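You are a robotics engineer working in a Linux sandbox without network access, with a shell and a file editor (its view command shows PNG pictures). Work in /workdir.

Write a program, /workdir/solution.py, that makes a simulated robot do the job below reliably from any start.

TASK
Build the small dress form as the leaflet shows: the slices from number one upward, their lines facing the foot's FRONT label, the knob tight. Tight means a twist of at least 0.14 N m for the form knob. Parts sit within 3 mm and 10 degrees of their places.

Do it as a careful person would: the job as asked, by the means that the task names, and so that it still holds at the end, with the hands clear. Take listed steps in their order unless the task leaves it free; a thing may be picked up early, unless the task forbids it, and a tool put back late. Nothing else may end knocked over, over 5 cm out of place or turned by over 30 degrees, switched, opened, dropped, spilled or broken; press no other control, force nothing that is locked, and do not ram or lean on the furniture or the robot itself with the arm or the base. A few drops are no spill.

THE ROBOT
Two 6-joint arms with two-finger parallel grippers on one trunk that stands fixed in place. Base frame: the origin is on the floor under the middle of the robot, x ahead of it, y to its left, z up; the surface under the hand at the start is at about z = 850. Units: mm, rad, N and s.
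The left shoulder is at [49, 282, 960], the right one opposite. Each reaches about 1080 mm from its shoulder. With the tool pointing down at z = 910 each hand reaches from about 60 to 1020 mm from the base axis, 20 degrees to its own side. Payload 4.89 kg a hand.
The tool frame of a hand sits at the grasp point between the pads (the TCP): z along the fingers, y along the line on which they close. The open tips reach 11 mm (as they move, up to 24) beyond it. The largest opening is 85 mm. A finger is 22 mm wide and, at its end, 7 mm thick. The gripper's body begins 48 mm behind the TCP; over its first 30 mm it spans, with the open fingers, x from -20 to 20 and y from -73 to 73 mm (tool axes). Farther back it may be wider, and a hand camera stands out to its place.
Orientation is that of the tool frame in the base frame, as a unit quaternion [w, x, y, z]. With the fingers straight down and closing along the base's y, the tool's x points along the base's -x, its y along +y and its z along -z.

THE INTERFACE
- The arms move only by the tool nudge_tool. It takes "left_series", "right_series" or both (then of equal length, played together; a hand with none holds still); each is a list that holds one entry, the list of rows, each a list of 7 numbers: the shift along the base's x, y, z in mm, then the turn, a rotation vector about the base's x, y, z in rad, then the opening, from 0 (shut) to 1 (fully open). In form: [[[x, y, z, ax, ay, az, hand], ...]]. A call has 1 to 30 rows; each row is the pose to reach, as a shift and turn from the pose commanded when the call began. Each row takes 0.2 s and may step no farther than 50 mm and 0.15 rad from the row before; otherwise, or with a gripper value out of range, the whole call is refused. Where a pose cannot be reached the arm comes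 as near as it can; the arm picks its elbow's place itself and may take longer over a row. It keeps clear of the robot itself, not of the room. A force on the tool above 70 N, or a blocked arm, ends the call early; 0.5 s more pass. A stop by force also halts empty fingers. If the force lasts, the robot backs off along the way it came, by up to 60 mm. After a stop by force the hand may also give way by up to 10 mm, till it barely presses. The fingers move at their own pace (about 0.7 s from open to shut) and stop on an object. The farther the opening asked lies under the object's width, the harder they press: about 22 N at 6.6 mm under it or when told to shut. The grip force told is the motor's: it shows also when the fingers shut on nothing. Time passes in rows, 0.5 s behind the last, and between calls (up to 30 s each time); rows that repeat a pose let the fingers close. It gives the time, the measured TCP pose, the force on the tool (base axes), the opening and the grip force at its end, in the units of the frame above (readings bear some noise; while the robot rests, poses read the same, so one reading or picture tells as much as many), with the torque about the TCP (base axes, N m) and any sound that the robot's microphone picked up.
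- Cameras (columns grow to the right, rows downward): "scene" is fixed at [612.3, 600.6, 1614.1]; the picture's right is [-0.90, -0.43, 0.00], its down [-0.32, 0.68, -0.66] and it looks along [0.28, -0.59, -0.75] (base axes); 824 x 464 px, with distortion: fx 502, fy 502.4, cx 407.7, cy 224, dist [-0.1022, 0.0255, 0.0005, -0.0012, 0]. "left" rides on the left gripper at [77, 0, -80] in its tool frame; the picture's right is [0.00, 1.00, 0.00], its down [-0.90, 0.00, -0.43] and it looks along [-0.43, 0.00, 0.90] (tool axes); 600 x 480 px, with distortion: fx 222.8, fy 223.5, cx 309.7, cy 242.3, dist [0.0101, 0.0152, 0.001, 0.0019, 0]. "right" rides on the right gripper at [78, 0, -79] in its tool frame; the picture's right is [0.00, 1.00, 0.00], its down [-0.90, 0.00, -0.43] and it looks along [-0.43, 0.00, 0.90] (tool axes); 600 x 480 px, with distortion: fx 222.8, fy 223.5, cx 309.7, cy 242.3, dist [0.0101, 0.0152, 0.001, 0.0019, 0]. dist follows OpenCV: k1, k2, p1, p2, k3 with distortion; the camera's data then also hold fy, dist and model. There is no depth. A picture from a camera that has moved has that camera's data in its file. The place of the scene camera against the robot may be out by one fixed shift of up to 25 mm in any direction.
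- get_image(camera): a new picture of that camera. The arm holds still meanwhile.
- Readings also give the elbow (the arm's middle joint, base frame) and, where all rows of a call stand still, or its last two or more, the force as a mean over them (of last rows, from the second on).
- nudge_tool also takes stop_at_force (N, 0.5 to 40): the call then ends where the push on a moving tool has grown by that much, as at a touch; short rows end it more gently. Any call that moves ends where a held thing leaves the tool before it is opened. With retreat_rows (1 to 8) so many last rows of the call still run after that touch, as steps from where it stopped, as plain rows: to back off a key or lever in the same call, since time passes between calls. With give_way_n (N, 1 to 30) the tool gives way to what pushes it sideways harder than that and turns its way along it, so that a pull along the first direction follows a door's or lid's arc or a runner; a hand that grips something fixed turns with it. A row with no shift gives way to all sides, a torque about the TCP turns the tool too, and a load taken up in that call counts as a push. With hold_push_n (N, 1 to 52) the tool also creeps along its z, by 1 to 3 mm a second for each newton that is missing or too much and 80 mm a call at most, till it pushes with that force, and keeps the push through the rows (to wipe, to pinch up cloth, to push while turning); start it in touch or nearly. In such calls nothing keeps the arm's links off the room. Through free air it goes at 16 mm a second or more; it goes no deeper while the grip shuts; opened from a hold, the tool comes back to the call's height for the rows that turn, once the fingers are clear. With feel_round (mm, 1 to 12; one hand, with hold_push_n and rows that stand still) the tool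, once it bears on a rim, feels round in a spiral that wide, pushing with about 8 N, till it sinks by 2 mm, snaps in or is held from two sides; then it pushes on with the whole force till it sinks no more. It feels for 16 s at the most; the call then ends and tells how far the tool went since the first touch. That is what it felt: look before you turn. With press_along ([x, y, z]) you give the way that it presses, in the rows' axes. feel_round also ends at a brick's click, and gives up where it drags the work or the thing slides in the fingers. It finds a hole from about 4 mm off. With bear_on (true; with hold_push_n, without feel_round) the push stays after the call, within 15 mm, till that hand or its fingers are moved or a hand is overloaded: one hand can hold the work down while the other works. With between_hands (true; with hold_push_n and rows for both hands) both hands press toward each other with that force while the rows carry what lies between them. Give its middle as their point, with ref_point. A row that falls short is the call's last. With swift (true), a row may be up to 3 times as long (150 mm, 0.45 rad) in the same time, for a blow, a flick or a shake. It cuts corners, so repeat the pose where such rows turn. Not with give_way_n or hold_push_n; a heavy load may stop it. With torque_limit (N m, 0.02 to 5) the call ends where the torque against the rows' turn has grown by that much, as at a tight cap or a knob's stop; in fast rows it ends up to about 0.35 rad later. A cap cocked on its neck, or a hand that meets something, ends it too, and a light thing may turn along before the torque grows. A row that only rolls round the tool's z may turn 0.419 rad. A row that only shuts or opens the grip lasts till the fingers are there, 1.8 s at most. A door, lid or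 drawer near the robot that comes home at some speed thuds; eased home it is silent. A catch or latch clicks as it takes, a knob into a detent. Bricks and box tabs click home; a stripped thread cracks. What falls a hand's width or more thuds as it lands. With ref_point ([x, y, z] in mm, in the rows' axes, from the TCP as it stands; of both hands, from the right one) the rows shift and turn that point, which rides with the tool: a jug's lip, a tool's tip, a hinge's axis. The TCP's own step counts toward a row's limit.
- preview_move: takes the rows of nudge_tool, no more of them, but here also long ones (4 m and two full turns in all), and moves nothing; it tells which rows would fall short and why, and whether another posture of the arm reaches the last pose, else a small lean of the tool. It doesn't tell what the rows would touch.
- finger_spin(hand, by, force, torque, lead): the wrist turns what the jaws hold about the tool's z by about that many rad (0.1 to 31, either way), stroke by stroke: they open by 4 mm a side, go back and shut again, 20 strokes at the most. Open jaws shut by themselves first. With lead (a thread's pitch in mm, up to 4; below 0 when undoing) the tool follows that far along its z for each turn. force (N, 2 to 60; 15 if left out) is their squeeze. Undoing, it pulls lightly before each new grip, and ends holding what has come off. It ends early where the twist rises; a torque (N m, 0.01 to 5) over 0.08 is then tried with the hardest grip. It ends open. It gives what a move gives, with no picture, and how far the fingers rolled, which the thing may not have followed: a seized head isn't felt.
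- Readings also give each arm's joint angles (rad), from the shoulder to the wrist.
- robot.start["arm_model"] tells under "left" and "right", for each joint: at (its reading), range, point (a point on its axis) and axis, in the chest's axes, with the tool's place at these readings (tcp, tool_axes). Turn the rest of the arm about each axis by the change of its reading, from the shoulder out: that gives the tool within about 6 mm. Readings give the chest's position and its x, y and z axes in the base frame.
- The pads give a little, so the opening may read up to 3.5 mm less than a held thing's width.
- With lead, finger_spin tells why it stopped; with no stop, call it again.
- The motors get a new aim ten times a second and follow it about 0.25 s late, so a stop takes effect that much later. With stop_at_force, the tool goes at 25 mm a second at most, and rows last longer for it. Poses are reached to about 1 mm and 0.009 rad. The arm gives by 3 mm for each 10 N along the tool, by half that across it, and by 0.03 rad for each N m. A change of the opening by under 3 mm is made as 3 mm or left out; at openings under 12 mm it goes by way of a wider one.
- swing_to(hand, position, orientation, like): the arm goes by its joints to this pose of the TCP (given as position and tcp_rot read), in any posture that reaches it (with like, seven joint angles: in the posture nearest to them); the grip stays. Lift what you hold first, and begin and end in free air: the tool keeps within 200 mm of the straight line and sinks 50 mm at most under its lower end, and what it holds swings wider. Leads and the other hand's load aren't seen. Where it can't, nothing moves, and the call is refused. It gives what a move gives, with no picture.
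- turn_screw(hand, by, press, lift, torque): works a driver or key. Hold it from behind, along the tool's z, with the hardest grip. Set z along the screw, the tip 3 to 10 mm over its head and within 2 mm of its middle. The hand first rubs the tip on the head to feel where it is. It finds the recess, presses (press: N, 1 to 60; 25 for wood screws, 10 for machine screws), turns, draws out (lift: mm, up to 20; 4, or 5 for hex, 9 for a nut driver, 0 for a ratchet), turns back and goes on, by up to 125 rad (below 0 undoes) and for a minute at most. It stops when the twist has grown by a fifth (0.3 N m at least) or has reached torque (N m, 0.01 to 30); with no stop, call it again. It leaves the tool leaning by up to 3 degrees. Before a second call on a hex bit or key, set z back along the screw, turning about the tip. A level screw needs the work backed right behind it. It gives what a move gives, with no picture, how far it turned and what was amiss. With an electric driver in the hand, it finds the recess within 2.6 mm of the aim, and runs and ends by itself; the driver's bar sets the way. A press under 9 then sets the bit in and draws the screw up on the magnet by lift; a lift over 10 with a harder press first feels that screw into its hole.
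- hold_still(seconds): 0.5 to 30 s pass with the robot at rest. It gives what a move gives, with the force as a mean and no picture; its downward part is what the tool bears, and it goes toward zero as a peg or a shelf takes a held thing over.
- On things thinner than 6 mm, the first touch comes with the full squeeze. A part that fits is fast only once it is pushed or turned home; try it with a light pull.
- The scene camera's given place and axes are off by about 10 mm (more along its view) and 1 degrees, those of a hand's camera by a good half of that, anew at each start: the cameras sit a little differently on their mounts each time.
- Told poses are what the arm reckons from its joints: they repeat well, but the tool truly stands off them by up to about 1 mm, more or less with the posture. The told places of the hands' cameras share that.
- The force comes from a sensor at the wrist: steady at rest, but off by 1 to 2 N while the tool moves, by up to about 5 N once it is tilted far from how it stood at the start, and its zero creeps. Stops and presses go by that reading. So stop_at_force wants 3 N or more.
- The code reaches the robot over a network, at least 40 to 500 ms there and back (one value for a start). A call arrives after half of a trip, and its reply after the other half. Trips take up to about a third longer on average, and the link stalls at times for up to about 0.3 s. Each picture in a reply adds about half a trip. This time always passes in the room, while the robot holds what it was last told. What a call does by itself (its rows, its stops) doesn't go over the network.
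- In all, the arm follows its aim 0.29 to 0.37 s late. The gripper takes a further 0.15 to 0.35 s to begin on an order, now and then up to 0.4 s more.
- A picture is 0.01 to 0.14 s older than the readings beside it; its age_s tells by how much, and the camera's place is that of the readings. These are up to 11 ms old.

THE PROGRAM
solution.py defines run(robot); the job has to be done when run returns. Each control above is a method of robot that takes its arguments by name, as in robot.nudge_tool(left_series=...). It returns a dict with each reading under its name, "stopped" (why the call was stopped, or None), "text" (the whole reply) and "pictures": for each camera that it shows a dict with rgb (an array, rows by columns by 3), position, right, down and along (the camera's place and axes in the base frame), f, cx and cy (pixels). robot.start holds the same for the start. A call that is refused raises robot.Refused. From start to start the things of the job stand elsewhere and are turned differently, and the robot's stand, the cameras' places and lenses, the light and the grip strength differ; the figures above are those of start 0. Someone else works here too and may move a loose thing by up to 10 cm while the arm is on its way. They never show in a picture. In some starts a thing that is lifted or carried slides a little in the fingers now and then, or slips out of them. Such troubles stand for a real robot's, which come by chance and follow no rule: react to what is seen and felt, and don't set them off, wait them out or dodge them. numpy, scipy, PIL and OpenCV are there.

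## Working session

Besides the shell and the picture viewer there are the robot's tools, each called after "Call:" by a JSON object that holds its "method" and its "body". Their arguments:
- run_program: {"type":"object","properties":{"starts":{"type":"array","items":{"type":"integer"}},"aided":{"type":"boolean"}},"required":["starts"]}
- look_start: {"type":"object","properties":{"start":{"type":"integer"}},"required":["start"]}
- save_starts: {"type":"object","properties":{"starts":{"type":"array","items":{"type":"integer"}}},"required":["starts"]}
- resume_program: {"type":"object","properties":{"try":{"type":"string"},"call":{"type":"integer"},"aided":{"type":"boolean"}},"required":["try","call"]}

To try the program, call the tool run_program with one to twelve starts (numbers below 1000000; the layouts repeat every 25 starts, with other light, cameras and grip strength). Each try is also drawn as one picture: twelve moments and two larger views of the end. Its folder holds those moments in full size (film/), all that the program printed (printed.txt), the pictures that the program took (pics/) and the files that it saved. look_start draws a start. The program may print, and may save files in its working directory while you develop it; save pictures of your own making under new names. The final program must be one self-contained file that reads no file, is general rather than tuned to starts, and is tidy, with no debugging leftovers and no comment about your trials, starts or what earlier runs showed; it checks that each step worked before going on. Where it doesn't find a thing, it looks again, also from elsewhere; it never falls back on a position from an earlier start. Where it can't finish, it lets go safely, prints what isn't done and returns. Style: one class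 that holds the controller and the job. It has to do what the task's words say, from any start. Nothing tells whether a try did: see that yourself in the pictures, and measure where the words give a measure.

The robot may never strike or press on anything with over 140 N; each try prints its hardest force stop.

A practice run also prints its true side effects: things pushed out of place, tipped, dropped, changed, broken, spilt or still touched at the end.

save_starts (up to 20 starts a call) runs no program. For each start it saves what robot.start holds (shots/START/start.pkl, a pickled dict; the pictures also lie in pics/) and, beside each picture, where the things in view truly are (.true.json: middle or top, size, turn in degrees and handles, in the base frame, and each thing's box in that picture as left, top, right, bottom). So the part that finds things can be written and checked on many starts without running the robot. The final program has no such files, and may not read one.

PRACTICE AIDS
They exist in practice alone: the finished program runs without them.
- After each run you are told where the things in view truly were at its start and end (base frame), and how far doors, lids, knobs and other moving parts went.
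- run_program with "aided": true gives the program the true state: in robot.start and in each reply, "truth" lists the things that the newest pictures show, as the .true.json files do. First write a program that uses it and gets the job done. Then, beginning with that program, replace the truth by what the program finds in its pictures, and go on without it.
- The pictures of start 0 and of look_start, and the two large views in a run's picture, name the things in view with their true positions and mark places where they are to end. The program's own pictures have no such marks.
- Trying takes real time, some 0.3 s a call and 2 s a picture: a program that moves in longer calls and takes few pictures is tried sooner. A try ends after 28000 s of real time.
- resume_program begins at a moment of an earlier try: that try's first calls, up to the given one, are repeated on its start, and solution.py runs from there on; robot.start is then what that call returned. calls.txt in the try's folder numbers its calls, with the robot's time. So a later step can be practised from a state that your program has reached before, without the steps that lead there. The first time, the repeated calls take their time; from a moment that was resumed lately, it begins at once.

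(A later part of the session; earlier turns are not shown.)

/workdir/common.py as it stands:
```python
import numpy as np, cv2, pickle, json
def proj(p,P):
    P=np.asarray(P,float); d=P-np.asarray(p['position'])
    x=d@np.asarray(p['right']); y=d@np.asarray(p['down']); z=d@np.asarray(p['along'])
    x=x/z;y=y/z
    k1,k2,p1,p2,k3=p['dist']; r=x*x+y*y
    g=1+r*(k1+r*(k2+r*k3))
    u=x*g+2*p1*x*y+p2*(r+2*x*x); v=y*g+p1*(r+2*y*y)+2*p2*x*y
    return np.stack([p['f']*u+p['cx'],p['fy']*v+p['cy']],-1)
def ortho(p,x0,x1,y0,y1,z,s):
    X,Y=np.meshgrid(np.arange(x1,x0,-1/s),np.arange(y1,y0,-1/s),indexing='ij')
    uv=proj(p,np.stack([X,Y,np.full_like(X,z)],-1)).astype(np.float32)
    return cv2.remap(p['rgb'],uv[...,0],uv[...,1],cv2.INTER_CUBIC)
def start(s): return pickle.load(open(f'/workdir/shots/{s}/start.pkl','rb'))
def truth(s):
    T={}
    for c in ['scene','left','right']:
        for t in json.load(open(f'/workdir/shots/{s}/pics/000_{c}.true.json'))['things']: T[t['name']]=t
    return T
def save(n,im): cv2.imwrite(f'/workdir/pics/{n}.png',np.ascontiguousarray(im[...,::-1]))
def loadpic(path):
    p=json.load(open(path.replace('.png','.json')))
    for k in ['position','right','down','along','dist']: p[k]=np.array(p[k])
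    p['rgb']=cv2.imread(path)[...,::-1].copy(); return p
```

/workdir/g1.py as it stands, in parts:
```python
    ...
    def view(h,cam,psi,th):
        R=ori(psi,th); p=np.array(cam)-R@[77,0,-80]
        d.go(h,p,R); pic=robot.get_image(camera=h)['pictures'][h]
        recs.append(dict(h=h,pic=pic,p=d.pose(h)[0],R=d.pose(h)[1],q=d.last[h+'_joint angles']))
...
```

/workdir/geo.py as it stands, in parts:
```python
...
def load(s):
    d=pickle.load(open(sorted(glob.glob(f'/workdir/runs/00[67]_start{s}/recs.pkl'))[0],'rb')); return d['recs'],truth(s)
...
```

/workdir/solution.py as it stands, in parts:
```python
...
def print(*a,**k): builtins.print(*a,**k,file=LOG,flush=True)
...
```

```bash
cd /workdir; mkdir -p src; cat > src/a_head.py <<'E'
"""Builds the small dress form: pole, stem, hem plate, slices 1 to 13, neck, cap and knob.

Units are mm, rad, N and s. A pose is a 4 x 4 matrix. A part's frame sits in the middle of its
top face, with x along its slot and its front line toward -y; the foot's frame likewise sits at
the mouth of its socket, with the FRONT label toward -y. The pole's frame sits at its lower end.
"""
from types import SimpleNamespace

import cv2
import numpy as np
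from scipy.optimize import least_squares
from scipy.spatial.transform import Rotation

UP = np.array([0.0, 0.0, 1.0])
SIDE = {'left': 1, 'right': -1}
OTHER = {'left': 'right', 'right': 'left'}

# Half length, depth behind and in front of the slot, height, and colour against the white board.
PARTS = {
    'foot': (17.0, 17.0, 17.0, 24.0, (0.25, 0.25, 0.28)),
    'stem': (13.0, 13.0, 13.0, 20.0, (0.50, 0.35, 0.28)),
    'hem plate': (40.0, 25.0, 25.0, 10.0, (0.50, 0.35, 0.28)),
    'slice 1': (42.0, 28.0, 26.3, 13.0, (0.20, 0.20, 0.22)),
    'slice 2': (43.5, 31.0, 26.0, 13.0, (0.55, 0.30, 0.80)),
    'slice 3': (42.0, 29.0, 26.0, 13.0, (0.25, 0.40, 0.85)),
    'slice 4': (38.4, 25.2, 24.8, 13.0, (0.20, 0.65, 0.70)),
    'slice 5': (33.9, 21.0, 23.0, 13.0, (0.35, 0.70, 0.30)),
    'slice 6': (31.0, 19.2, 21.8, 13.0, (1.00, 0.85, 0.25)),
    'slice 7': (32.5, 20.0, 23.2, 13.0, (1.00, 0.50, 0.15)),
    'slice 8': (35.0, 21.7, 26.0, 13.0, (0.90, 0.20, 0.20)),
    'slice 9': (37.5, 23.0, 33.0, 13.0, (1.00, 0.60, 0.75)),
    'slice 10': (39.0, 25.0, 31.0, 13.0, (0.95, 0.78, 0.58)),
    'slice 11': (42.0, 25.0, 25.0, 13.0, (0.65, 0.65, 0.70)),
    'slice 12': (45.0, 22.0, 20.0, 13.0, (1.00, 1.00, 0.85)),
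    'slice 13': (33.0, 18.1, 16.9, 13.0, (1.05, 1.05, 1.10)),
    'neck': (15.0, 15.0, 15.0, 26.0, (0.90, 0.70, 0.45)),
    'neck cap': (17.0, 17.0, 17.0, 8.0, (0.75, 0.60, 0.25)),
    'knob': (13.3, 13.3, 13.3, 26.0, (0.50, 0.35, 0.28)),
}
STACK = list(PARTS)[1:-1]
SLOT = (6.35, 4.35)         # half sizes of the slot in every part
POLE_LENGTH = 264.0         # with its stud
SOCKET_DEPTH = 24.0
FOOT_HEIGHT = 34.0
BOARD_THICKNESS = 9.0


def pose_of(position=(0, 0, 0), rotation=np.eye(3)):
    pose = np.eye(4)
    pose[:3, :3], pose[:3, 3] = rotation, position
    return pose


def turn(vector):
    return cv2.Rodrigues(np.asarray(vector, float))[0]


def turn_vector(rotation):
    return Rotation.from_matrix(rotation).as_rotvec()


def apply(pose, points):
    return np.asarray(points, float) @ pose[:3, :3].T + pose[:3, 3]


def shifted(pose, by):
    return pose_of(pose[:3, 3] + by, pose[:3, :3])


def flat_pose(position, yaw):
    return pose_of(position, turn(yaw * UP))


def yaw_of(pose):
    return np.arctan2(pose[1, 0] - pose[0, 1], pose[0, 0] + pose[1, 1])


def tilt_of(pose):
    return np.arccos(np.clip(pose[2, 2], -1, 1))


def distance(a, b):
    return np.linalg.norm(a[:3, 3] - b[:3, 3])


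def pointing(heading, lean):
    """Tool axes with the fingers leaning from straight down toward a heading (both in degrees).
    The camera is on the upper side for a positive lean."""
    heading, lean = np.radians([heading, lean])
    ahead = np.array([np.cos(heading), np.sin(heading), 0])
    x, z = np.cos(lean) * ahead + np.sin(lean) * UP, np.sin(lean) * ahead - np.cos(lean) * UP
    return np.column_stack([x, np.cross(z, x), z])


def ring(length, back, front, z, power=2.0, count=32):
    angle = np.arange(count) * 2 * np.pi / count
    x, y = (np.sign(v) * np.abs(v) ** (2 / power) for v in (np.cos(angle), np.sin(angle)))
    return np.column_stack([length * x, np.where(y > 0, back, front) * y, np.full(count, z)])


def rectangle(x, y, z):
    return np.array([[x, y, z], [-x, y, z], [-x, -y, z], [x, -y, z]], float)


def shape_of(name):
    """The convex solids of a part, as clouds of corners, and the closed curves on its top."""
    if name == 'pole':
        bar = [rectangle(4.5, 2.5, 0), rectangle(6, 4, 3), rectangle(6, 4, 250), rectangle(4.5, 2.5, 254)]
        stud = [ring(r, r, r, z, count=12) for r, z in ((2.5, 254), (2.5, 263), (1.7, POLE_LENGTH))]
        return [np.vstack(bar), np.vstack(stud)], []
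    length, back, front, height = PARTS[name][:4]
    power = 2.0 if length == back else 2.43
    top, bottom = (ring(length, back, front, z, power) for z in (-0.3, 0.3 - height))
    if name == 'knob':
        return [np.vstack([ring(6, 6, 6, 0), top - 8 * UP, bottom])], []
    solids = [np.vstack([top, bottom])]
    if name == 'foot':
        solids.append(np.vstack([ring(55, 55, 55, z, count=48) for z in (-height, -FOOT_HEIGHT)]))
    return solids, [rectangle(*SLOT, 0), top]


SHAPES = {name: shape_of(name) for name in [*PARTS, 'pole']}


def finger_reach(width):
    """How far the finger tips stand beyond the TCP at an opening."""
    return 11 + 0.93 * (np.sqrt(57.15 ** 2 - (width / 2 - 4.9) ** 2) - 43)


def hand_boxes(width):
    """Boxes (lowest and highest corner, tool axes) round the fingers, the body and the camera."""
    tip, pad = finger_reach(width), width / 2
    boxes = []
    for x, inner, outer, back, front in ((11, pad, pad + 9, tip - 20, tip), (11, pad, pad + 16, tip - 42, tip - 20),
                                         (20, pad - 4, pad + 27, tip - 60, tip - 42)):
        boxes += [[(-x, inner, back), (x, outer, front)], [(-x, -outer, back), (x, -inner, front)]]
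    boxes += [[(-20, -73, -100), (20, 73, -48)], [(-40, -45, -200), (40, 45, -78)],
              [(-55, -25, -118), (-30, 25, -78)], [(62, -14, -120), (98, 14, -79)], [(40, -14, -130), (62, 14, -90)]]
    return np.array(boxes, float)


def corners(box):
    return np.array([[box[i, 0], box[j, 1], box[k, 2]] for i in (0, 1) for j in (0, 1) for k in (0, 1)])


def project(view, points):
    """Pixels of base frame points."""
    local = (np.asarray(points, float) - view.camera[:3, 3]) @ view.camera[:3, :3]
    depth = np.maximum(local[..., 2], 0.2 * np.linalg.norm(local, axis=-1))
    x, y = local[..., 0] / depth, local[..., 1] / depth
    k1, k2, p1, p2, k3 = view.dist
    r = np.minimum(x * x + y * y, 4)
    gain = 1 + r * (k1 + r * (k2 + r * k3))
    bent = [x * gain + 2 * p1 * x * y + p2 * (r + 2 * x * x), y * gain + p1 * (r + 2 * y * y) + 2 * p2 * x * y]
    return np.stack(bent, -1) * view.focal + view.centre


def sight_point(view, pixel, z):
    """The point at height z that a pixel shows."""
    flat = cv2.undistortPoints(((pixel - view.centre) / view.focal).reshape(1, 1, 2), np.eye(3), view.dist)
    ray = view.camera[:3, :3] @ [*flat.ravel(), 1]
    return view.camera[:3, 3] + ray * (z - view.camera[2, 3]) / ray[2]


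def sample(image, pixels):
    pixels = np.asarray(pixels, np.float32)
    grid = pixels if pixels.ndim == 3 else pixels[None]
    values = cv2.remap(image, grid, None, cv2.INTER_LINEAR, borderMode=cv2.BORDER_CONSTANT)
    return values if pixels.ndim == 3 else values[0]


E
cat > off.py <<'E'
"""offline harness"""
import sys,glob,pickle,time,importlib
import numpy as np,cv2
np.set_printoptions(suppress=True,precision=2,linewidth=200)
from common import truth,start,save,loadpic
import solution as S
from solution import *
NAMES={'form stem':'stem','hem plate':'hem plate','form neck':'neck','brass neck cap':'neck cap','form knob':'knob','dress form foot':'foot','form pole':'pole'}
for i,c in enumerate('black purple blue teal green yellow orange red pink beige grey cream white'.split()): NAMES[c+' cork slice']=f'slice {i+1}'
def tr(s): return {NAMES[n]:t for n,t in truth(s%25).items() if n in NAMES}
class Fake:
    Refused=Exception
    def __init__(s,st): s.start=st
def recs(s): return pickle.load(open(sorted(glob.glob(f'/workdir/runs/00[67]_start{s}/recs.pkl'))[0],'rb'))['recs']
STARTS=[0,1,4,6,11,12,14,16,19,23,24]
E
python3 -c "
from common import *
from geo import *
import pickle
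cal=pickle.load(open('cal.pkl','rb')); print(cal.keys())
ims=[]
for s in (0,4,6,11,12,14,16,19,23,24):
    recs,T=load(s)
    ims.append(recs[1]['pic']['rgb'][:400] if s%2 else recs[10]['pic']['rgb'][:400])
ims+=[ims[0]*0]*2
save('a',np.vstack([np.hstack(ims[i:i+3]) for i in (0,3,6)]))
"
```

```text
dict_keys([(1, 'left'), (1, 'right'), (16, 'left'), (16, 'right'), (19, 'left'), (19, 'right'), (6, 'left'), (6, 'right'), (12, 'left'), (12, 'right'), (23, 'left'), (23, 'right'), (14, 'left'), (14, 'right'), (11, 'left'), (11, 'right'), (4, 'left'), (4, 'right'), (0, 'left'), (0, 'right'), (24, 'left'), (24, 'right')])
```

View /workdir/pics/a.png

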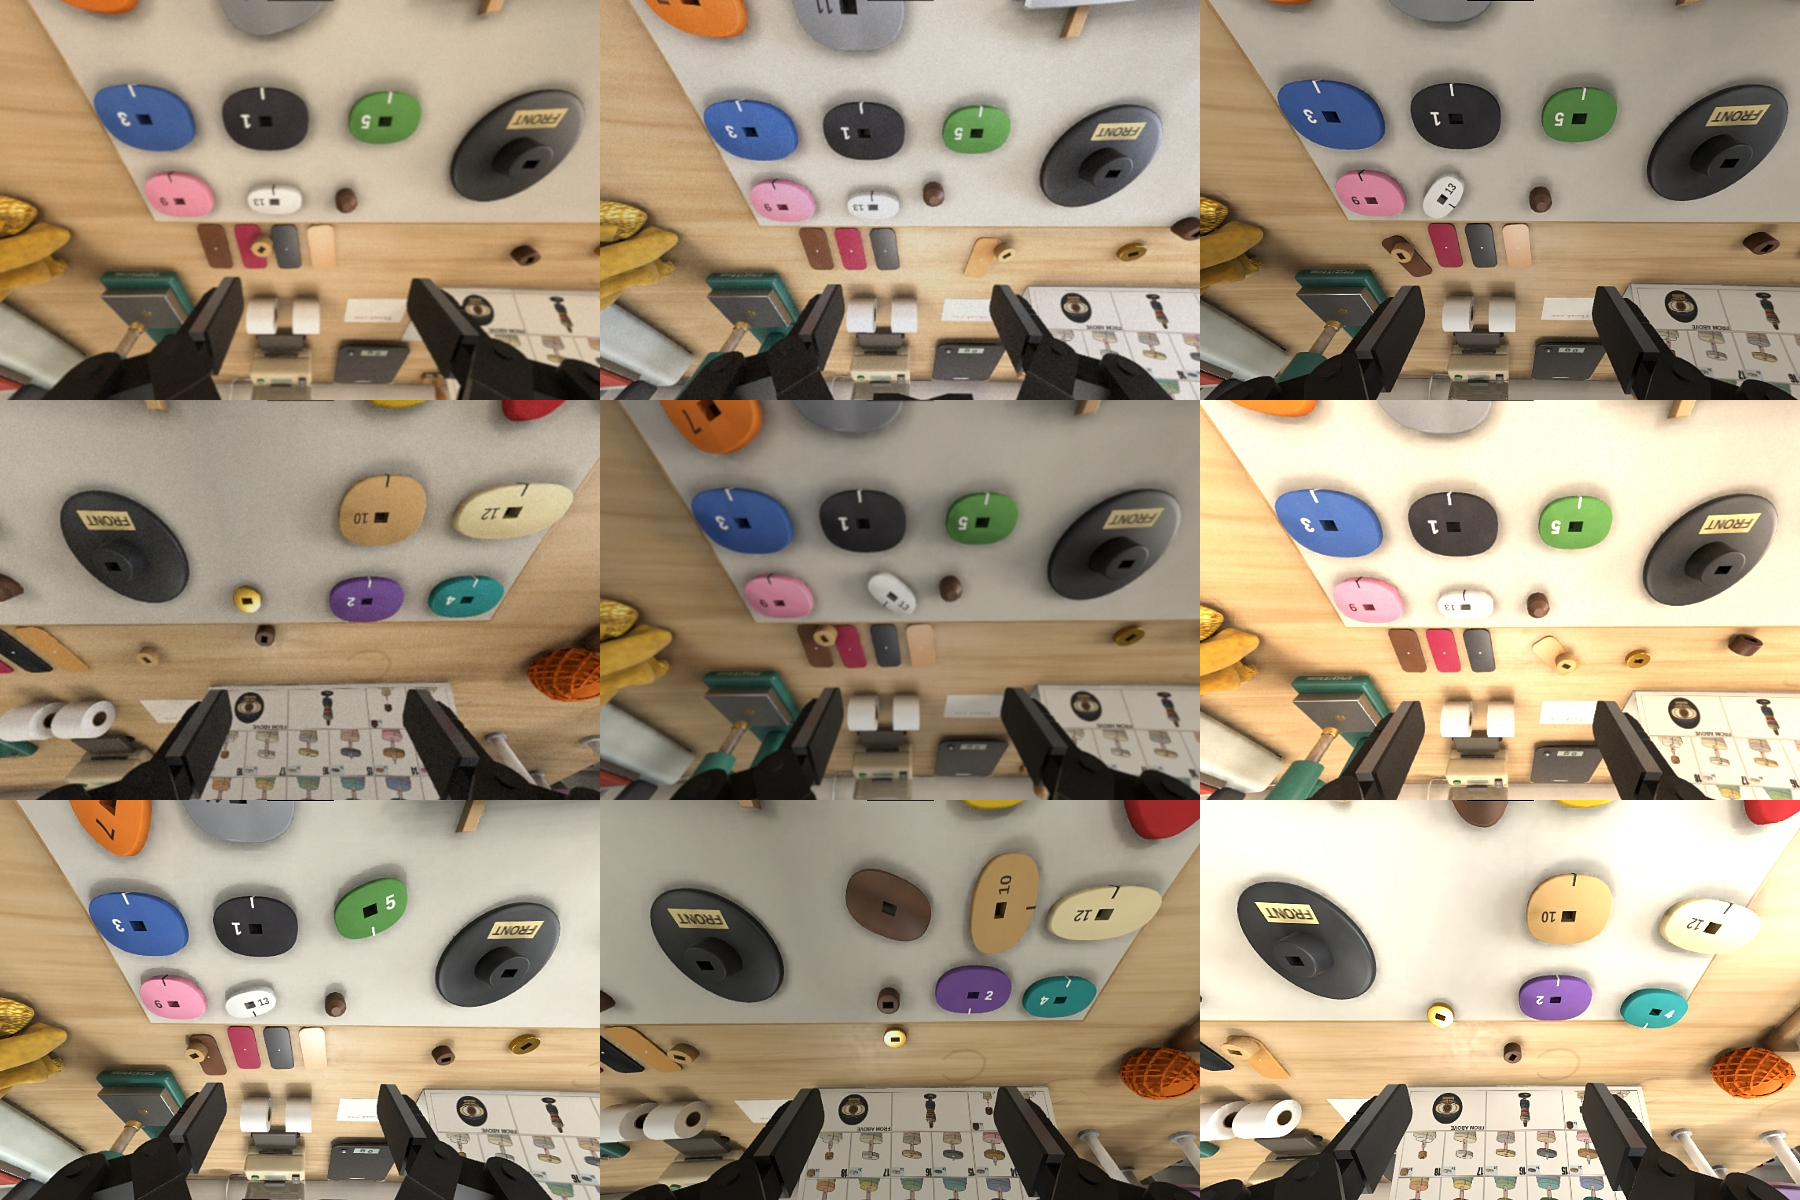

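```bash
cd /workdir; cat >> src/a_head.py <<'E'
def contour(view, name, pose, spacing=3.0):
    """Points along the edges that a part shows, with their pixels and normals in the picture."""
    solids, curves = SHAPES[name]
    loops = []
    for solid in solids:
        points = apply(pose, solid)
        hull = cv2.convexHull(project(view, points).astype(np.float32), returnPoints=False)
        loops.append(points[hull.ravel()])
    if (view.camera[:3, 3] - pose[:3, 3]) @ pose[:3, 2] > 0.25 * distance(view.camera, pose):
        loops += [apply(pose, curve) for curve in curves]
    start, end = np.vstack(loops), np.vstack([np.roll(loop, -1, 0) for loop in loops])
    span = project(view, end) - project(view, start)
    length = np.linalg.norm(span, axis=1) + 1e-6
    total = np.cumsum(length)
    along = np.arange(spacing / 2, total[-1], spacing)
    i = np.searchsorted(total, along)
    points = end[i] + ((total[i] - along) / length[i])[:, None] * (start - end)[i]
    return points, project(view, points), span[i, ::-1] * [1, -1] / length[i, None]


def edge_strength(view, pixels, normals, offsets):
    """Colour gradient across an edge at these offsets from it, and the level that counts as clear."""
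    offsets = np.r_[offsets[0] - 0.5, offsets, offsets[-1] + 0.5]
    profile = sample(view.image, pixels[:, None] + offsets[:, None] * normals[:, None])
    return np.linalg.norm(profile[:, 2:] - profile[:, :-2], axis=2), 4 + 0.07 * profile.mean((1, 2))


def fit(name, pose, views, spread, reaches=(4, 3, 2, 1.5, 1.5)):
    """Moves a part's pose till its edges lie on those in the pictures. spread is how far the pose
    may be out: along x, y, z and about them. Gives the pose and the share of its edges that match."""
    spread, moved, share = np.asarray(spread, float), np.zeros(6), 0.0
    for reach in reaches:
        rows, errors, weights = [], [], []
        for view in views:
            points, pixels, normals = contour(view, name, pose)
            shown = sample(view.free, pixels) > 0
            if shown.sum() < 10:
                continue
            points, pixels, normals = points[shown], pixels[shown], normals[shown]
            offsets = np.arange(-reach - 1, reach + 1.1, 0.5)
            strength, clear = edge_strength(view, pixels, normals, offsets)
            middle = strength[:, 1:-1]
            peak = (middle >= strength[:, :-2]) & (middle > strength[:, 2:])
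            rank = peak * np.sqrt(middle) * np.exp(-0.5 * (offsets[1:-1] / reach) ** 2)
            best, index = rank.argmax(1) + 1, np.arange(len(points))
            before, top, after = (strength[index, best + k] for k in (-1, 0, 1))
            errors.append(offsets[best] + 0.25 * (before - after) / np.minimum(before - 2 * top + after, -1e-3)
                          * (rank.max(1) > 0))
            weights.append(np.clip(top / clear - 0.4, 0, 1) * (rank.max(1) > 0))
            slope = ((project(view, points[:, None] + 0.1 * np.eye(3)) - pixels[:, None]) * normals[:, None]).sum(2) * 10
            rows.append(np.hstack([slope, np.cross(points - pose[:3, 3], slope)]))
        if not rows:
            return pose, 0.0
        rows, errors, weights = np.vstack(rows), np.concatenate(errors), np.concatenate(weights)
        step = np.zeros(6)
        for _ in range(3):
            trust = weights / (1 + ((errors - rows @ step) / (0.3 * reach)) ** 2)
            step = np.linalg.solve((rows.T * trust) @ rows + np.diag(spread ** -2), (rows.T * trust) @ errors - moved / spread ** 2)
        moved += step
        pose = pose_of(pose[:3, 3] + step[:3], turn(step[3:]) @ pose[:3, :3])
        share = np.mean(np.minimum(2 * weights, 1) * (np.abs(errors - rows @ step) < 0.9))
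    return pose, share


def scan(name, poses, view, radius):
    """Of these poses, each shifted by up to radius pixels, the one whose edges match best."""
    steps = np.arange(-radius, radius + 0.1, 1.5)
    shifts = np.stack(np.meshgrid(steps, steps), -1).reshape(-1, 2)
    best = (-1.0, poses[0])
    for pose in poses:
        _, pixels, normals = contour(view, name, pose, 4.0)
        shown = sample(view.free, pixels) > 0
        if shown.sum() < 10:
            continue
        grid, across = pixels[shown] + shifts[:, None], 1.2 * normals[shown]
        inner, outer = sample(view.image, grid - across), sample(view.image, grid + across)
        score = np.minimum(np.linalg.norm(outer - inner, axis=2) / (20 + 0.1 * (inner + outer).mean(2)), 1).mean(1)
        if score.max() > best[0]:
            pixel = project(view, pose[:3, 3]) + shifts[score.argmax()]
            best = (score.max(), pose_of(sight_point(view, pixel, pose[2, 3]), pose[:3, :3]))
    return best[1]


def patch(view, pose, xs, ys):
    """The colours on a grid in a pose's x y plane, and which of them are in view."""
    x, y = np.meshgrid(xs, ys, indexing='ij')
    pixels = project(view, apply(pose, np.stack([x, y, 0 * x], -1)))
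    return sample(view.image, pixels), sample(view.free, pixels) > 0


def colour_miss(name, colour, white):
    """How unlike a part's colour this one is; hue counts more than brightness."""
    expected = np.minimum(np.array(PARTS[name][4]) * white, 255)
    miss = np.log((colour + 20) / (expected + 20))
    light = miss.mean(-1, keepdims=True)
    return np.linalg.norm(miss - 0.8 * light, axis=-1)


def front_mark(name, pose, view):
    """How clearly the line and number of a slice, or the foot's label, show for this pose."""
    def tone(xs, ys, on=pose):
        colours, shown = patch(view, on, xs, ys)
        return np.log(colours.mean(2) + 30) if shown.mean() > 0.9 else np.zeros(shown.shape)
    if name == 'foot':
        return np.ptp(np.percentile(tone(np.arange(-26, 27), np.arange(-44, -24), shifted(pose, -SOCKET_DEPTH * UP)), [10, 90]))
    across = tone(np.arange(-4, 4.1, 0.5), np.arange(2, 6.1) - PARTS[name][2]).mean(1)
    line = np.abs(across[6:11] - (across[0] + across[-1]) / 2).max()
    return line + 2 * tone(np.arange(13, 25), np.arange(-6, 7)).std()


def faced(name, pose, view):
    """The pose or its half turn, whichever has its marks in the right place, and by how much."""
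    if name != 'foot' and not name.startswith('slice'):
        return pose, 1.0
    other = pose @ flat_pose((0, 0, 0), np.pi)
    lead = front_mark(name, pose, view) - front_mark(name, other, view)
    return (pose if lead > 0 else other), abs(lead)


def top_view(view, z, radius=330, step=1.5):
    """The picture laid onto the plane at height z: colours, what is in view, and x and y of each cell."""
    steps = np.arange(-radius, radius + 0.1, step)
    below = pose_of((*view.camera[:2, 3], z))
    colours, shown = patch(view, below, steps, steps)
    shown &= np.hypot(*np.meshgrid(steps, steps)) < 1.5 * (view.camera[2, 3] - z)
    return colours, shown, steps + below[0, 3], steps + below[1, 3]


def board_colour(colours, shown):
    """The colour of the white board: the palest large area in a top view."""
    colours = colours[shown][::7]
    palest = colours.min(1)
    return np.median(colours[palest >= np.percentile(palest, 75)], axis=0) if len(colours) else np.full(3, 200.0)


def dark_spots(colours, shown, size, least):
    """Cells at the middle of spots up to size cells across that are darker than what is round them."""
    tone = np.log(colours.max(2) + 12) * shown
    depth = cv2.morphologyEx(tone, cv2.MORPH_BLACKHAT, np.ones((size, size))) * shown
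    depth = cv2.GaussianBlur(depth, (0, 0), size / 7)
    cells = np.argwhere((depth == cv2.dilate(depth, np.ones((size // 2 | 1,) * 2))) & (depth > least) & shown)
    return cells[np.argsort(-depth[tuple(cells.T)])]


def slot_at(view, point):
    """Pose of the slot near a point and the colour round it, or None if there is no slot."""
    steps = np.arange(-14, 14.1, 0.5)
    x, y = np.meshgrid(steps, steps, indexing='ij')
    radius = np.hypot(x, y)
    for _ in range(2):
        colours, shown = patch(view, pose_of(point), steps, steps)
        if shown[radius < 10].mean() < 0.95:
            return None
        rim = (radius > 9.5) & (radius < 12) & shown
        tone = colours.max(2)
        face, floor = np.median(tone[rim]), np.percentile(tone[radius < 6], 15)
        if face + 12 < 1.15 * (floor + 12):
            return None
        dark = np.clip((face - tone) / (face - floor) * 2 - 0.5, 0, 1) * (radius < 9.5)
        point = point + np.array([(dark * x).sum(), (dark * y).sum(), 0]) / dark.sum()
    yaws = np.radians(np.arange(0, 180, 10))[:, None, None]
    u, v = x * np.cos(yaws) + y * np.sin(yaws), y * np.cos(yaws) - x * np.sin(yaws)
    slots = (np.abs(u) < SLOT[0]) & (np.abs(v) < SLOT[1])
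    overlap = np.minimum(slots, dark).sum((1, 2)) / np.maximum(slots, dark).sum((1, 2))
    if overlap.max() < 0.5:
        return None
    return flat_pose(point, yaws[overlap.argmax()].item()), np.median(colours[rim], axis=0)


def find_slotted(view, names, level):
    """The parts of these names that lie slot up on about this level: {name: (score, pose, colour)}."""
    colours, shown, xs, ys = top_view(view, level + 13)
    white = board_colour(colours, shown)
    found = {}
    for i, j in dark_spots(colours, shown, 13, 0.12)[:50]:
        slot = slot_at(view, np.array([xs[i], ys[j], level + 13]))
        if slot is None:
            continue
        pixel, guesses = project(view, slot[0][:3, 3]), []
        for name in sorted(PARTS, key=lambda name: colour_miss(name, slot[1], white) + (name == 'knob'))[:4]:
            miss = colour_miss(name, slot[1], white)
            if miss > 0.55:
                break
            for below in (0, BOARD_THICKNESS):
                top = level - below + (FOOT_HEIGHT if name == 'foot' else PARTS[name][3])
                pose, lead = faced(name, pose_of(sight_point(view, pixel, top), slot[0][:3, :3]), view)
                pose, share = fit(name, pose, [view], (5, 5, 4, 0.02, 0.02, 0.3))
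                guesses.append((share - 0.5 * miss, name, pose))
                if share > 0.75:
                    break
        if guesses:
            score, name, pose = max(guesses, key=lambda guess: guess[0])
            if name in names and score > found.get(name, (0.3,))[0]:
                found[name] = (score, pose, slot[1] / white)
    return found


E
cat > src/b_test.py <<'E'
class DressForm:
    def __init__(self, robot):
        self.robot = robot
        self.reading = robot.start
        self.correction = {hand: np.eye(4) for hand in SIDE}
        self.offset = {hand: np.zeros(3) for hand in SIDE}
        self.mount = {hand: np.linalg.inv(self.measured(hand)) @ self.told_camera(robot.start['pictures'][hand])
                      for hand in SIDE}

    def measured(self, hand):
        w, x, y, z = self.reading[hand + '_tcp_rot']
        return pose_of(self.reading[hand + '_position'] + self.offset[hand], Rotation.from_quat([x, y, z, w]).as_matrix())

    @staticmethod
    def told_camera(picture):
        u, _, v = np.linalg.svd(np.column_stack([picture['right'], picture['down'], picture['along']]))
        return pose_of(picture['position'], u @ v)

    def view_of(self, hand, picture, width):
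        told = shifted(self.told_camera(picture), self.offset[hand])
        view = SimpleNamespace(
            hand=hand, told=told, camera=told @ self.correction[hand], tool=told @ np.linalg.inv(self.mount[hand]),
            focal=np.array([picture['f'], picture['fy']]), centre=np.array([picture['cx'], picture['cy']]) - 0.5,
            dist=np.array(picture['dist'], float), image=cv2.GaussianBlur(picture['rgb'].astype(np.float32), (0, 0), 0.7))
        view.free = np.zeros(view.image.shape[:2], np.uint8)
        view.free[6:-4, 4:-4] = 1
        for box in hand_boxes(width)[:7]:
            hull = cv2.convexHull(project(view, apply(view.tool, corners(box))).round().astype(np.int32))
            cv2.fillConvexPoly(view.free, hull, 0)
        view.free = cv2.erode(view.free, np.ones((5, 5)))
        return view
E
cat src/a_head.py src/b_test.py > solution.py
cat > t1.py <<'E'
from off import *
cal=pickle.load(open('cal.pkl','rb'))
def bot(s,calibrated=True):
    d=DressForm(Fake(start(s)))
    if calibrated:
      for h in SIDE:
        c=cal[s,h][0]; d.correction[h]=pose_of(c[3:6],turn(c[:3]).T)
    return d
if __name__=='__main__':
  col={};rows=[]
  for s in STARTS:
    d=bot(s); T=tr(s); T['foot']=dict(centre=np.array(T['pole']['centre'])+[126,5,0],yaw=-90)
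    t0=time.time(); cnt={}; bad=[]
    for k,r in enumerate(recs(s)):
        v=d.view_of(r['h'],r['pic'],85)
        for n,(sc,p,c) in find_slotted(v,PARTS,859).items():
            if n in T:
                e=np.linalg.norm(p[:2,3]-T[n]['centre'][:2]); dy=(np.degrees(yaw_of(p))-T[n]['yaw']); m=360 if n.startswith(('sl','fo')) else 180; dy=(dy+m/2)%m-m/2
                if e>12 or abs(dy)>12: bad.append((k,n,round(sc,2),int(e),int(dy)))
                else: col.setdefault(n,[]).append([*c,sc]); cnt[n]=cnt.get(n,0)+1
    print(s,round(time.time()-t0,1),'few:',{n:cnt.get(n,0) for n in PARTS if cnt.get(n,0)<4 and n!='knob'},bad)
  for n in PARTS:
    if n in col: c=np.array(col[n]); print(n,len(c),np.median(c,0),np.percentile(c,5,0),np.percentile(c,95,0))
E
python3 t1.py
```

```text
0 20.0 few: {'slice 4': 3, 'slice 7': 3, 'slice 8': 3, 'slice 9': 3, 'neck': 0, 'neck cap': 0} [(0, 'slice 13', np.float64(0.3), 511, -3), (0, 'slice 1', np.float64(0.32), 260, 1), (2, 'stem', np.float64(0.4), 28, 8), (2, 'slice 13', np.float64(0.33), 409, 0), (4, 'slice 13', np.float64(0.32), 256, 1), (5, 'slice 1', np.float64(0.31), 281, 55), (8, 'slice 13', np.float64(0.36), 379, 0), (9, 'slice 12', np.float64(0.3), 324, 1), (10, 'slice 11', np.float64(0.37), 249, 89), (10, 'stem', np.float64(0.44), 409, 85), (13, 'slice 12', np.float64(0.32), 296, -1), (13, 'slice 11', np.float64(0.31), 369, -18), (14, 'slice 1', np.float64(0.66), 1, -179), (17, 'stem', np.float64(0.3), 346, 72)]
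1 18.9 few: {'slice 4': 3, 'slice 8': 3, 'slice 9': 3, 'neck': 0, 'neck cap': 0} [(1, 'hem plate', np.float64(0.37), 402, -14), (1, 'slice 13', np.float64(0.36), 654, 172), (2, 'slice 13', np.float64(0.34), 447, -128), (4, 'slice 13', np.float64(0.38), 287, -127), (8, 'slice 13', np.float64(0.35), 400, -122), (8, 'slice 1', np.float64(0.32), 247, -33), (10, 'stem', np.float64(0.69), 338, 57), (11, 'stem', np.float64(0.77), 338, -16), (14, 'slice 13', np.float64(0.81), 1, -179), (17, 'slice 12', np.float64(0.34), 428, -18)]
4 21.3 few: {'hem plate': 2, 'slice 4': 3, 'slice 7': 3, 'slice 8': 3, 'slice 9': 3, 'neck': 0, 'neck cap': 0} [(0, 'slice 13', np.float64(0.32), 405, 172), (1, 'hem plate', np.float64(0.63), 398, -24), (1, 'slice 11', np.float64(0.41), 677, -30), (2, 'slice 13', np.float64(0.31), 602, -158), (4, 'stem', np.float64(0.34), 202, -70), (4, 'slice 1', np.float64(0.32), 275, -8), (4, 'slice 13', np.float64(0.33), 253, 178), (7, 'slice 13', np.float64(0.35), 409, -5), (8, 'slice 12', np.float64(0.32), 323, 179), (8, 'slice 13', np.float64(0.32), 315, -179), (9, 'stem', np.float64(0.39), 237, -27), (9, 'slice 12', np.float64(0.36), 473, -179), (10, 'stem', np.float64(0.47), 238, -13), (10, 'slice 11', np.float64(0.41), 250, -80), (11, 'stem', np.float64(0.72), 347, 74), (13, 'stem', np.float64(0.42), 223, -24), (13, 'slice 11', np.float64(0.32), 404, 141), (14, 'foot', np.float64(0.5), 1, 179), (14, 'stem', np.float64(0.36), 418, -75), (17, 'stem', np.float64(0.38), 416, -74)]
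6 18.3 few: {'hem plate': 1, 'slice 4': 3, 'slice 7': 3, 'slice 8': 3, 'slice 9': 3, 'neck': 0, 'neck cap': 0} [(1, 'slice 13', np.float64(0.33), 530, -69), (1, 'slice 11', np.float64(0.51), 684, -29), (2, 'slice 13', np.float64(0.38), 421, 132), (4, 'slice 13', np.float64(0.38), 271, -49), (5, 'slice 10', np.float64(0.35), 18, -11), (6, 'slice 13', np.float64(0.37), 697, 91), (7, 'slice 13', np.float64(0.35), 695, 96), (8, 'slice 13', np.float64(0.38), 404, 131), (8, 'slice 1', np.float64(0.41), 246, -30), (9, 'stem', np.float64(0.82), 510, 21), (9, 'slice 10', np.float64(0.38), 645, -107), (10, 'stem', np.float64(0.7), 505, 23), (10, 'hem plate', np.float64(0.35), 444, -60), (10, 'slice 11', np.float64(0.3), 193, 0), (11, 'stem', np.float64(0.73), 321, 88), (13, 'stem', np.float64(0.34), 250, -40), (16, 'hem plate', np.float64(0.34), 442, 45)]
11 19.1 few: {'hem plate': 0, 'slice 4': 3, 'slice 7': 3, 'slice 8': 3, 'slice 9': 3, 'neck': 0, 'neck cap': 0} [(0, 'slice 11', np.float64(0.49), 678, 24), (0, 'slice 13', np.float64(0.32), 508, -162), (1, 'slice 13', np.float64(0.37), 600, -50), (2, 'slice 13', np.float64(0.36), 406, 0), (4, 'stem', np.float64(0.46), 173, 31), (4, 'slice 13', np.float64(0.34), 249, 175), (6, 'slice 11', np.float64(0.44), 685, 19), (8, 'slice 13', np.float64(0.33), 378, 1), (8, 'slice 12', np.float64(0.33), 363, 179), (8, 'slice 1', np.float64(0.34), 243, -170), (10, 'stem', np.float64(0.46), 375, -65), (11, 'stem', np.float64(0.65), 294, -82), (13, 'stem', np.float64(0.45), 192, 27), (14, 'stem', np.float64(0.46), 201, 27)]
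12 20.2 few: {'slice 4': 3, 'slice 7': 3, 'slice 8': 3, 'slice 9': 3, 'neck': 0, 'neck cap': 0} [(0, 'slice 11', np.float64(0.3), 321, -169), (0, 'slice 13', np.float64(0.31), 502, -140), (1, 'slice 13', np.float64(0.3), 598, 59), (2, 'slice 11', np.float64(0.31), 376, -179), (4, 'slice 13', np.float64(0.31), 234, -134), (6, 'slice 13', np.float64(0.32), 598, 57), (8, 'slice 11', np.float64(0.3), 364, -174), (8, 'slice 13', np.float64(0.37), 344, -145), (8, 'slice 1', np.float64(0.31), 280, 65), (9, 'stem', np.float64(0.33), 399, 77), (10, 'stem', np.float64(0.43), 464, 51), (11, 'stem', np.float64(0.61), 385, 30), (13, 'stem', np.float64(0.37), 279, 38)]
14 17.8 few: {'stem': 0, 'slice 4': 3, 'slice 7': 1, 'slice 9': 3, 'neck': 0, 'neck cap': 0} [(0, 'stem', np.float64(0.48), 389, 64), (1, 'stem', np.float64(0.48), 110, 0), (2, 'slice 13', np.float64(0.38), 413, 0), (4, 'slice 13', np.float64(0.34), 247, -8), (8, 'stem', np.float64(0.35), 15, 34), (8, 'slice 13', np.float64(0.33), 401, 0), (8, 'slice 1', np.float64(0.31), 256, -178), (9, 'stem', np.float64(0.47), 26, -2), (9, 'slice 6', np.float64(0.79), 624, -1), (10, 'stem', np.float64(0.49), 435, 5), (11, 'stem', np.float64(0.76), 292, -44), (13, 'stem', np.float64(0.41), 241, 11), (14, 'stem', np.float64(0.57), 250, -25), (15, 'slice 6', np.float64(0.71), 627, 0), (17, 'stem', np.float64(0.46), 248, -27)]
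16 18.7 few: {'slice 4': 3, 'slice 7': 3, 'slice 8': 3, 'slice 9': 3, 'neck': 0, 'neck cap': 0} [(1, 'slice 13', np.float64(0.31), 637, -85), (2, 'slice 11', np.float64(0.3), 352, -162), (4, 'slice 11', np.float64(0.34), 147, -4), (8, 'slice 13', np.float64(0.35), 303, 157), (8, 'slice 12', np.float64(0.33), 353, 121), (8, 'slice 1', np.float64(0.34), 275, -52), (11, 'stem', np.float64(0.76), 199, -36), (13, 'slice 11', np.float64(0.76), 409, -178), (15, 'stem', np.float64(0.52), 381, 3), (16, 'stem', np.float64(0.45), 381, 32), (17, 'stem', np.float64(0.3), 247, -22)]
19 18.5 few: {'slice 4': 3, 'slice 7': 3, 'slice 8': 3, 'slice 9': 3, 'neck': 0, 'neck cap': 0} [(0, 'slice 1', np.float64(0.32), 278, 116), (1, 'slice 13', np.float64(0.36), 529, -105), (2, 'slice 8', np.float64(0.74), 1, 179), (2, 'slice 13', np.float64(0.39), 427, 93), (4, 'slice 13', np.float64(0.4), 269, -82), (8, 'slice 13', np.float64(0.33), 369, -85), (8, 'slice 1', np.float64(0.32), 243, -28), (9, 'stem', np.float64(0.49), 325, -29), (9, 'slice 12', np.float64(0.45), 900, -9), (10, 'stem', np.float64(0.46), 326, -26), (11, 'stem', np.float64(0.73), 341, -31), (12, 'stem', np.float64(0.48), 330, -27), (14, 'stem', np.float64(0.51), 330, -26), (15, 'stem', np.float64(0.61), 339, -76), (17, 'stem', np.float64(0.46), 327, -26), (17, 'slice 12', np.float64(0.32), 428, -1)]
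23 17.4 few: {'slice 4': 3, 'slice 7': 1, 'slice 8': 3, 'slice 9': 2, 'neck': 0, 'neck cap': 0} [(0, 'slice 13', np.float64(0.31), 965, 151), (0, 'hem plate', np.float64(0.35), 457, -51), (1, 'slice 13', np.float64(0.4), 522, 158), (2, 'slice 11', np.float64(0.35), 354, 2), (3, 'slice 12', np.float64(0.37), 16, -3), (6, 'slice 13', np.float64(0.37), 647, -178), (7, 'stem', np.float64(0.37), 29, -20), (8, 'slice 1', np.float64(0.35), 273, -57), (10, 'stem', np.float64(0.65), 384, -78), (10, 'hem plate', np.float64(0.32), 621, -81), (11, 'stem', np.float64(0.66), 378, -72), (13, 'stem', np.float64(0.33), 299, 35), (14, 'slice 1', np.float64(0.58), 1, -179), (15, 'slice 6', np.float64(0.69), 627, 1), (17, 'stem', np.float64(0.4), 443, -61), (17, 'slice 12', np.float64(0.32), 468, 13)]
24 19.6 few: {'slice 4': 3, 'slice 7': 1, 'slice 8': 3, 'slice 9': 3, 'neck': 0, 'neck cap': 0} [(1, 'slice 13', np.float64(0.31), 495, 0), (2, 'stem', np.float64(0.34), 237, 15), (4, 'slice 12', np.float64(0.3), 459, -166), (9, 'slice 12', np.float64(0.4), 408, -176), (10, 'hem plate', np.float64(0.37), 465, -52), (10, 'slice 11', np.float64(0.38), 250, 105), (11, 'slice 10', np.float64(0.35), 530, 104), (13, 'slice 12', np.float64(0.34), 228, 126), (15, 'slice 6', np.float64(0.75), 628, 1), (16, 'slice 6', np.float64(0.72), 628, 0), (16, 'slice 10', np.float64(0.37), 527, 96)]
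foot 91 [0.3  0.31 0.33 0.73] [0.25 0.26 0.27 0.64] [0.47 0.47 0.52 0.8 ]
stem 70 [0.58 0.47 0.41 0.81] [0.52 0.39 0.33 0.71] [0.65 0.53 0.48 0.91]
hem plate 58 [0.47 0.35 0.3  0.88] [0.39 0.29 0.25 0.71] [0.59 0.46 0.4  0.96]
slice 1 84 [0.27 0.27 0.3  0.92] [0.24 0.23 0.26 0.8 ] [0.33 0.3  0.32 0.97]
slice 2 89 [0.56 0.4  0.77 0.87] [0.47 0.34 0.67 0.82] [0.62 0.45 0.85 0.9 ]
slice 3 61 [0.33 0.49 0.85 0.85] [0.28 0.41 0.73 0.75] [0.4  0.53 0.92 0.91]
slice 4 33 [0.27 0.74 0.79 0.93] [0.25 0.7  0.76 0.9 ] [0.3  0.77 0.83 0.95]
slice 5 93 [0.46 0.72 0.42 0.87] [0.41 0.65 0.36 0.8 ] [0.55 0.78 0.44 0.9 ]
slice 6 60 [1.03 0.92 0.29 0.93] [0.92 0.79 0.22 0.84] [1.12 0.97 0.33 0.98]
slice 7 28 [1.03 0.59 0.25 0.77] [0.97 0.54 0.21 0.72] [1.12 0.63 0.27 0.9 ]
slice 8 35 [0.93 0.27 0.31 0.86] [0.84 0.25 0.28 0.81] [0.98 0.3  0.33 0.89]
slice 9 32 [1.09 0.77 0.94 0.78] [1.   0.73 0.89 0.72] [1.21 0.82 1.01 0.93]
slice 10 87 [0.93 0.78 0.56 0.93] [0.79 0.66 0.46 0.86] [1.   0.84 0.61 0.97]
slice 11 63 [0.68 0.71 0.76 0.75] [0.63 0.65 0.71 0.53] [0.79 0.77 0.8  0.92]
slice 12 64 [1.11 1.13 1.01 0.82] [0.97 0.93 0.78 0.61] [1.22 1.2  1.07 0.98]
slice 13 85 [1.1  1.14 1.21 0.77] [1.   1.   1.03 0.47] [1.21 1.24 1.31 0.92]
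```

```bash
cd /workdir; python3 - <<'E'
import re
s=open('src/a_head.py').read()
C={'foot':(0.30,0.31,0.33),'stem':(0.58,0.47,0.41),'hem plate':(0.48,0.36,0.31),'slice 1':(0.27,0.27,0.30),'slice 2':(0.56,0.40,0.77),'slice 3':(0.33,0.49,0.85),'slice 4':(0.27,0.74,0.79),'slice 5':(0.46,0.72,0.42),'slice 6':(1.03,0.92,0.29),'slice 7':(1.03,0.58,0.25),'slice 8':(0.93,0.27,0.31),'slice 9':(1.09,0.76,0.93),'slice 10':(0.93,0.78,0.56),'slice 11':(0.68,0.71,0.76),'slice 12':(1.12,1.13,0.98),'slice 13':(1.12,1.16,1.22),'knob':(0.45,0.33,0.28)}
for n,c in C.items():
    s=re.sub(r"('%s': \([^(]*)\([^)]*\)"%n,lambda m:m.group(1)+'(%.2f, %.2f, %.2f)'%c,s,count=1)
s=s.replace('''    expected = np.minimum(np.array(PARTS[name][4]) * white, 255)
    miss = np.log((colour + 20) / (expected + 20))
    light = miss.mean(-1, keepdims=True)
    return np.linalg.norm(miss - 0.8 * light, axis=-1)
''','''    misses = []
    for light in np.arange(-0.5, 0.51, 0.1):
        expected = np.minimum(np.array(PARTS[name][4]) * white * np.exp(light), 255)
        misses.append(np.hypot(np.linalg.norm(np.log((colour + 20) / (expected + 20)), axis=-1), 0.4 * light))
    return np.min(misses, axis=0)
''')
s=s.replace('''    if overlap.max() < 0.5:
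        return None
    return flat_pose(point, yaws[overlap.argmax()].item()), np.median(colours[rim], axis=0)''','''    if overlap.max() < 0.5:
        return None
    return flat_pose(point, yaws[overlap.argmax()].item()), np.median(colours[rim], axis=0), (overlap.max(),(face+12)/(floor+12),np.ptp(np.percentile(tone[rim],[20,80]))/(face-floor))''')
s=s.replace("found[name] = (score, pose, slot[1] / white)","found[name] = (score, pose, slot[1] / white, slot[2])")
open('src/a_head.py','w').write(s)
E
cat src/a_head.py src/b_test.py > solution.py
cat > t2.py <<'E'
from t1 import *
out=[]
for s in STARTS:
    d=bot(s)
    for k,r in enumerate(recs(s)):
        v=d.view_of(r['h'],r['pic'],85)
        for n,(sc,p,c,q) in find_slotted(v,PARTS,859).items(): out.append((s,k,n,sc,p,c,q))
pickle.dump(out,open('det.pkl','wb'))
E
cat > t3.py <<'E'
from t1 import *
out=pickle.load(open('det.pkl','rb'))
TT={}
for s in STARTS:
    T=TT[s]=tr(s); T['foot']=dict(centre=np.array(T['pole']['centre'])+[126,5,0],yaw=-90)
    for n in ('neck','neck cap'):
        o=[x for x in out if x[0]==s and x[2]==n]
        if o:
            b=max(o,key=lambda a:sum(x[3] for x in o if distance(x[4],a[4])<12)+0.1*a[3]); T[n]=dict(centre=b[4][:3,3],yaw=np.degrees(yaw_of(b[4])))
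good={};bad=[]
for s,k,n,sc,p,c,q in out:
    T=TT[s]; e=np.linalg.norm(p[:2,3]-T[n]['centre'][:2]); dy=(np.degrees(yaw_of(p))-T[n]['yaw']); m=360 if n.startswith(('sl','fo')) else 180; dy=(dy+m/2)%m-m/2
    if e>12 or abs(dy)>15: bad.append((s,k,n,sc,e,dy,*q))
    else: good.setdefault(n,[]).append([s,sc,*q,*c])
for n in PARTS:
    if n in good:
        g=np.array(good[n]); print(n,len(g),'min/start',min((g[:,0]==s).sum() for s in STARTS),'p5',np.percentile(g[:,1:4],5,0),'p95',np.percentile(g[:,4],95).round(2),np.median(g[:,5:],0) if n.startswith('ne') else '')
print(len(bad))
for b in sorted(bad,key=lambda b:-b[3])[:22]: print(b[:3],np.array(b[3:]))
for n in ('neck','neck cap'): g=np.array(good[n]); print(np.percentile(g[:,5:],[3,25,75,97],0).tolist().__repr__()[:0],np.percentile(g[:,5:],[3,25,75,97],0).ravel())
E
python3 t2.py; python3 t3.py
```

```text
foot 90 min/start 7 p5 [0.65 0.75 2.82] p95 0.24 
stem 71 min/start 2 p5 [0.74 0.68 2.24] p95 0.5 
hem plate 57 min/start 0 p5 [0.74 0.69 2.01] p95 0.36 
slice 1 83 min/start 7 p5 [0.83 0.72 2.16] p95 0.15 
slice 2 89 min/start 8 p5 [0.9  0.78 2.51] p95 0.1 
slice 3 61 min/start 4 p5 [0.81 0.77 2.84] p95 0.13 
slice 4 33 min/start 3 p5 [0.93 0.76 2.65] p95 0.12 
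slice 5 93 min/start 8 p5 [0.87 0.75 2.42] p95 0.15 
slice 6 60 min/start 5 p5 [0.84 0.78 2.75] p95 0.15 
slice 7 33 min/start 2 p5 [0.78 0.75 2.58] p95 0.09 
slice 8 35 min/start 3 p5 [0.87 0.82 3.1 ] p95 0.15 
slice 9 32 min/start 2 p5 [0.76 0.71 1.78] p95 0.09 
slice 10 87 min/start 7 p5 [0.85 0.78 2.84] p95 0.12 
slice 11 63 min/start 4 p5 [0.54 0.77 3.42] p95 0.12 
slice 12 64 min/start 5 p5 [0.66 0.78 2.71] p95 0.13 
slice 13 84 min/start 7 p5 [0.47 0.75 1.99] p95 0.17 
neck 26 min/start 1 p5 [0.39 0.63 1.55] p95 0.93 [1.01 0.87 0.64]
neck cap 62 min/start 2 p5 [0.73 0.71 1.74] p95 0.71 [0.76 0.6  0.28]
181
(6, 9, 'stem') [  0.83 510.01  21.5    0.79   2.71   0.04]
(1, 14, 'slice 13') [   0.8     1.08 -179.92    0.86    5.34    0.02]
(23, 9, 'stem') [  0.79 389.22 -16.03   0.59   1.62   1.33]
(16, 11, 'stem') [  0.79 199.99 -36.36   0.52   1.35   4.46]
(19, 2, 'slice 8') [  0.78   1.95 179.24   0.87   6.19   0.02]
(4, 11, 'stem') [  0.77 347.36  74.93   0.56   1.35   3.37]
(24, 17, 'neck') [ 0.77  5.78 19.66  0.74  3.45  0.01]
(1, 11, 'stem') [  0.76 338.95 -16.45   0.54   1.27   4.65]
(19, 11, 'stem') [  0.75 341.41 -31.11   0.63   1.23   5.35]
(1, 10, 'stem') [  0.75 338.53  57.29   0.55   1.66   1.58]
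(6, 11, 'stem') [  0.75 321.28  88.72   0.57   1.26   5.07]
(16, 13, 'slice 11') [   0.74  409.76 -178.93    0.83    5.62    0.1 ]
(14, 11, 'stem') [  0.74 292.86 -44.64   0.55   1.34   3.27]
(24, 11, 'neck') [ 0.73  3.7  18.35  0.75  3.54  0.06]
(0, 9, 'neck') [ 0.72 13.72 -7.78  0.72  1.82  0.08]
(6, 10, 'stem') [  0.71 505.32  23.08   0.81   3.07   0.04]
(24, 14, 'neck') [ 0.71  6.01 19.63  0.8   4.02  0.07]
(11, 11, 'stem') [  0.7  294.62 -82.21   0.51   1.43   3.55]
(24, 15, 'neck') [ 0.7   5.92 15.31  0.76  3.98  0.07]
(23, 11, 'stem') [  0.69 378.94 -72.2    0.53   1.48   2.94]
(0, 3, 'neck') [  0.68 510.63 -60.88   0.84   3.6    0.16]
(23, 10, 'stem') [  0.67 384.31 -78.74   0.77   2.16   0.02]
 [0.88 0.75 0.54 0.97 0.84 0.62 1.05 1.01 0.66 1.36 1.33 0.9 ]
 [0.48 0.38 0.17 0.59 0.46 0.21 0.96 0.81 0.4  1.2  1.04 0.52]
```

```bash
cd /workdir; cat > t4.py <<'E'
from t1 import *
out=pickle.load(open('det.pkl','rb'))
rows=[]
for s,n in [(6,'neck'),(1,'neck'),(24,'neck'),(23,'neck'),(1,'stem'),(1,'neck cap'),(23,'neck cap')]:
    d=bot(s); V=[d.view_of(r['h'],r['pic'],85) for r in recs(s)]
    o=[x for x in out if x[0]==s and x[2]==n]
    if (s,n)==(6,'neck'): o=[x for x in out if x[:3]==(6,9,'stem')]
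    if (s,n)==(23,'neck'): o=[x for x in out if x[:3]==(23,10,'stem')]
    b=max(o,key=lambda a:sum(x[3] for x in o if distance(x[4],a[4])<12)+0.1*a[3])[4]
    vs=sorted([k for k,v in enumerate(V) if sample(v.free,project(v,b[None,:3,3]))[0]>0],key=lambda k:distance(V[k].camera,b))[:7]
    row=[]
    for k in vs:
        v=V[k]; u=project(v,b[:3,3]-8*UP); sc=distance(v.camera,b)/222.8
        im=cv2.getRectSubPix(recs(s)[k]['pic']['rgb'],(int(70/sc),)*2,tuple(u)); row.append(cv2.resize(im,(210,210),interpolation=cv2.INTER_CUBIC))
    rows.append(np.hstack(row+[row[0]*0]*(7-len(row))))
save('a',np.vstack(rows))
E
python3 t4.py
```

```text
(no output)
```

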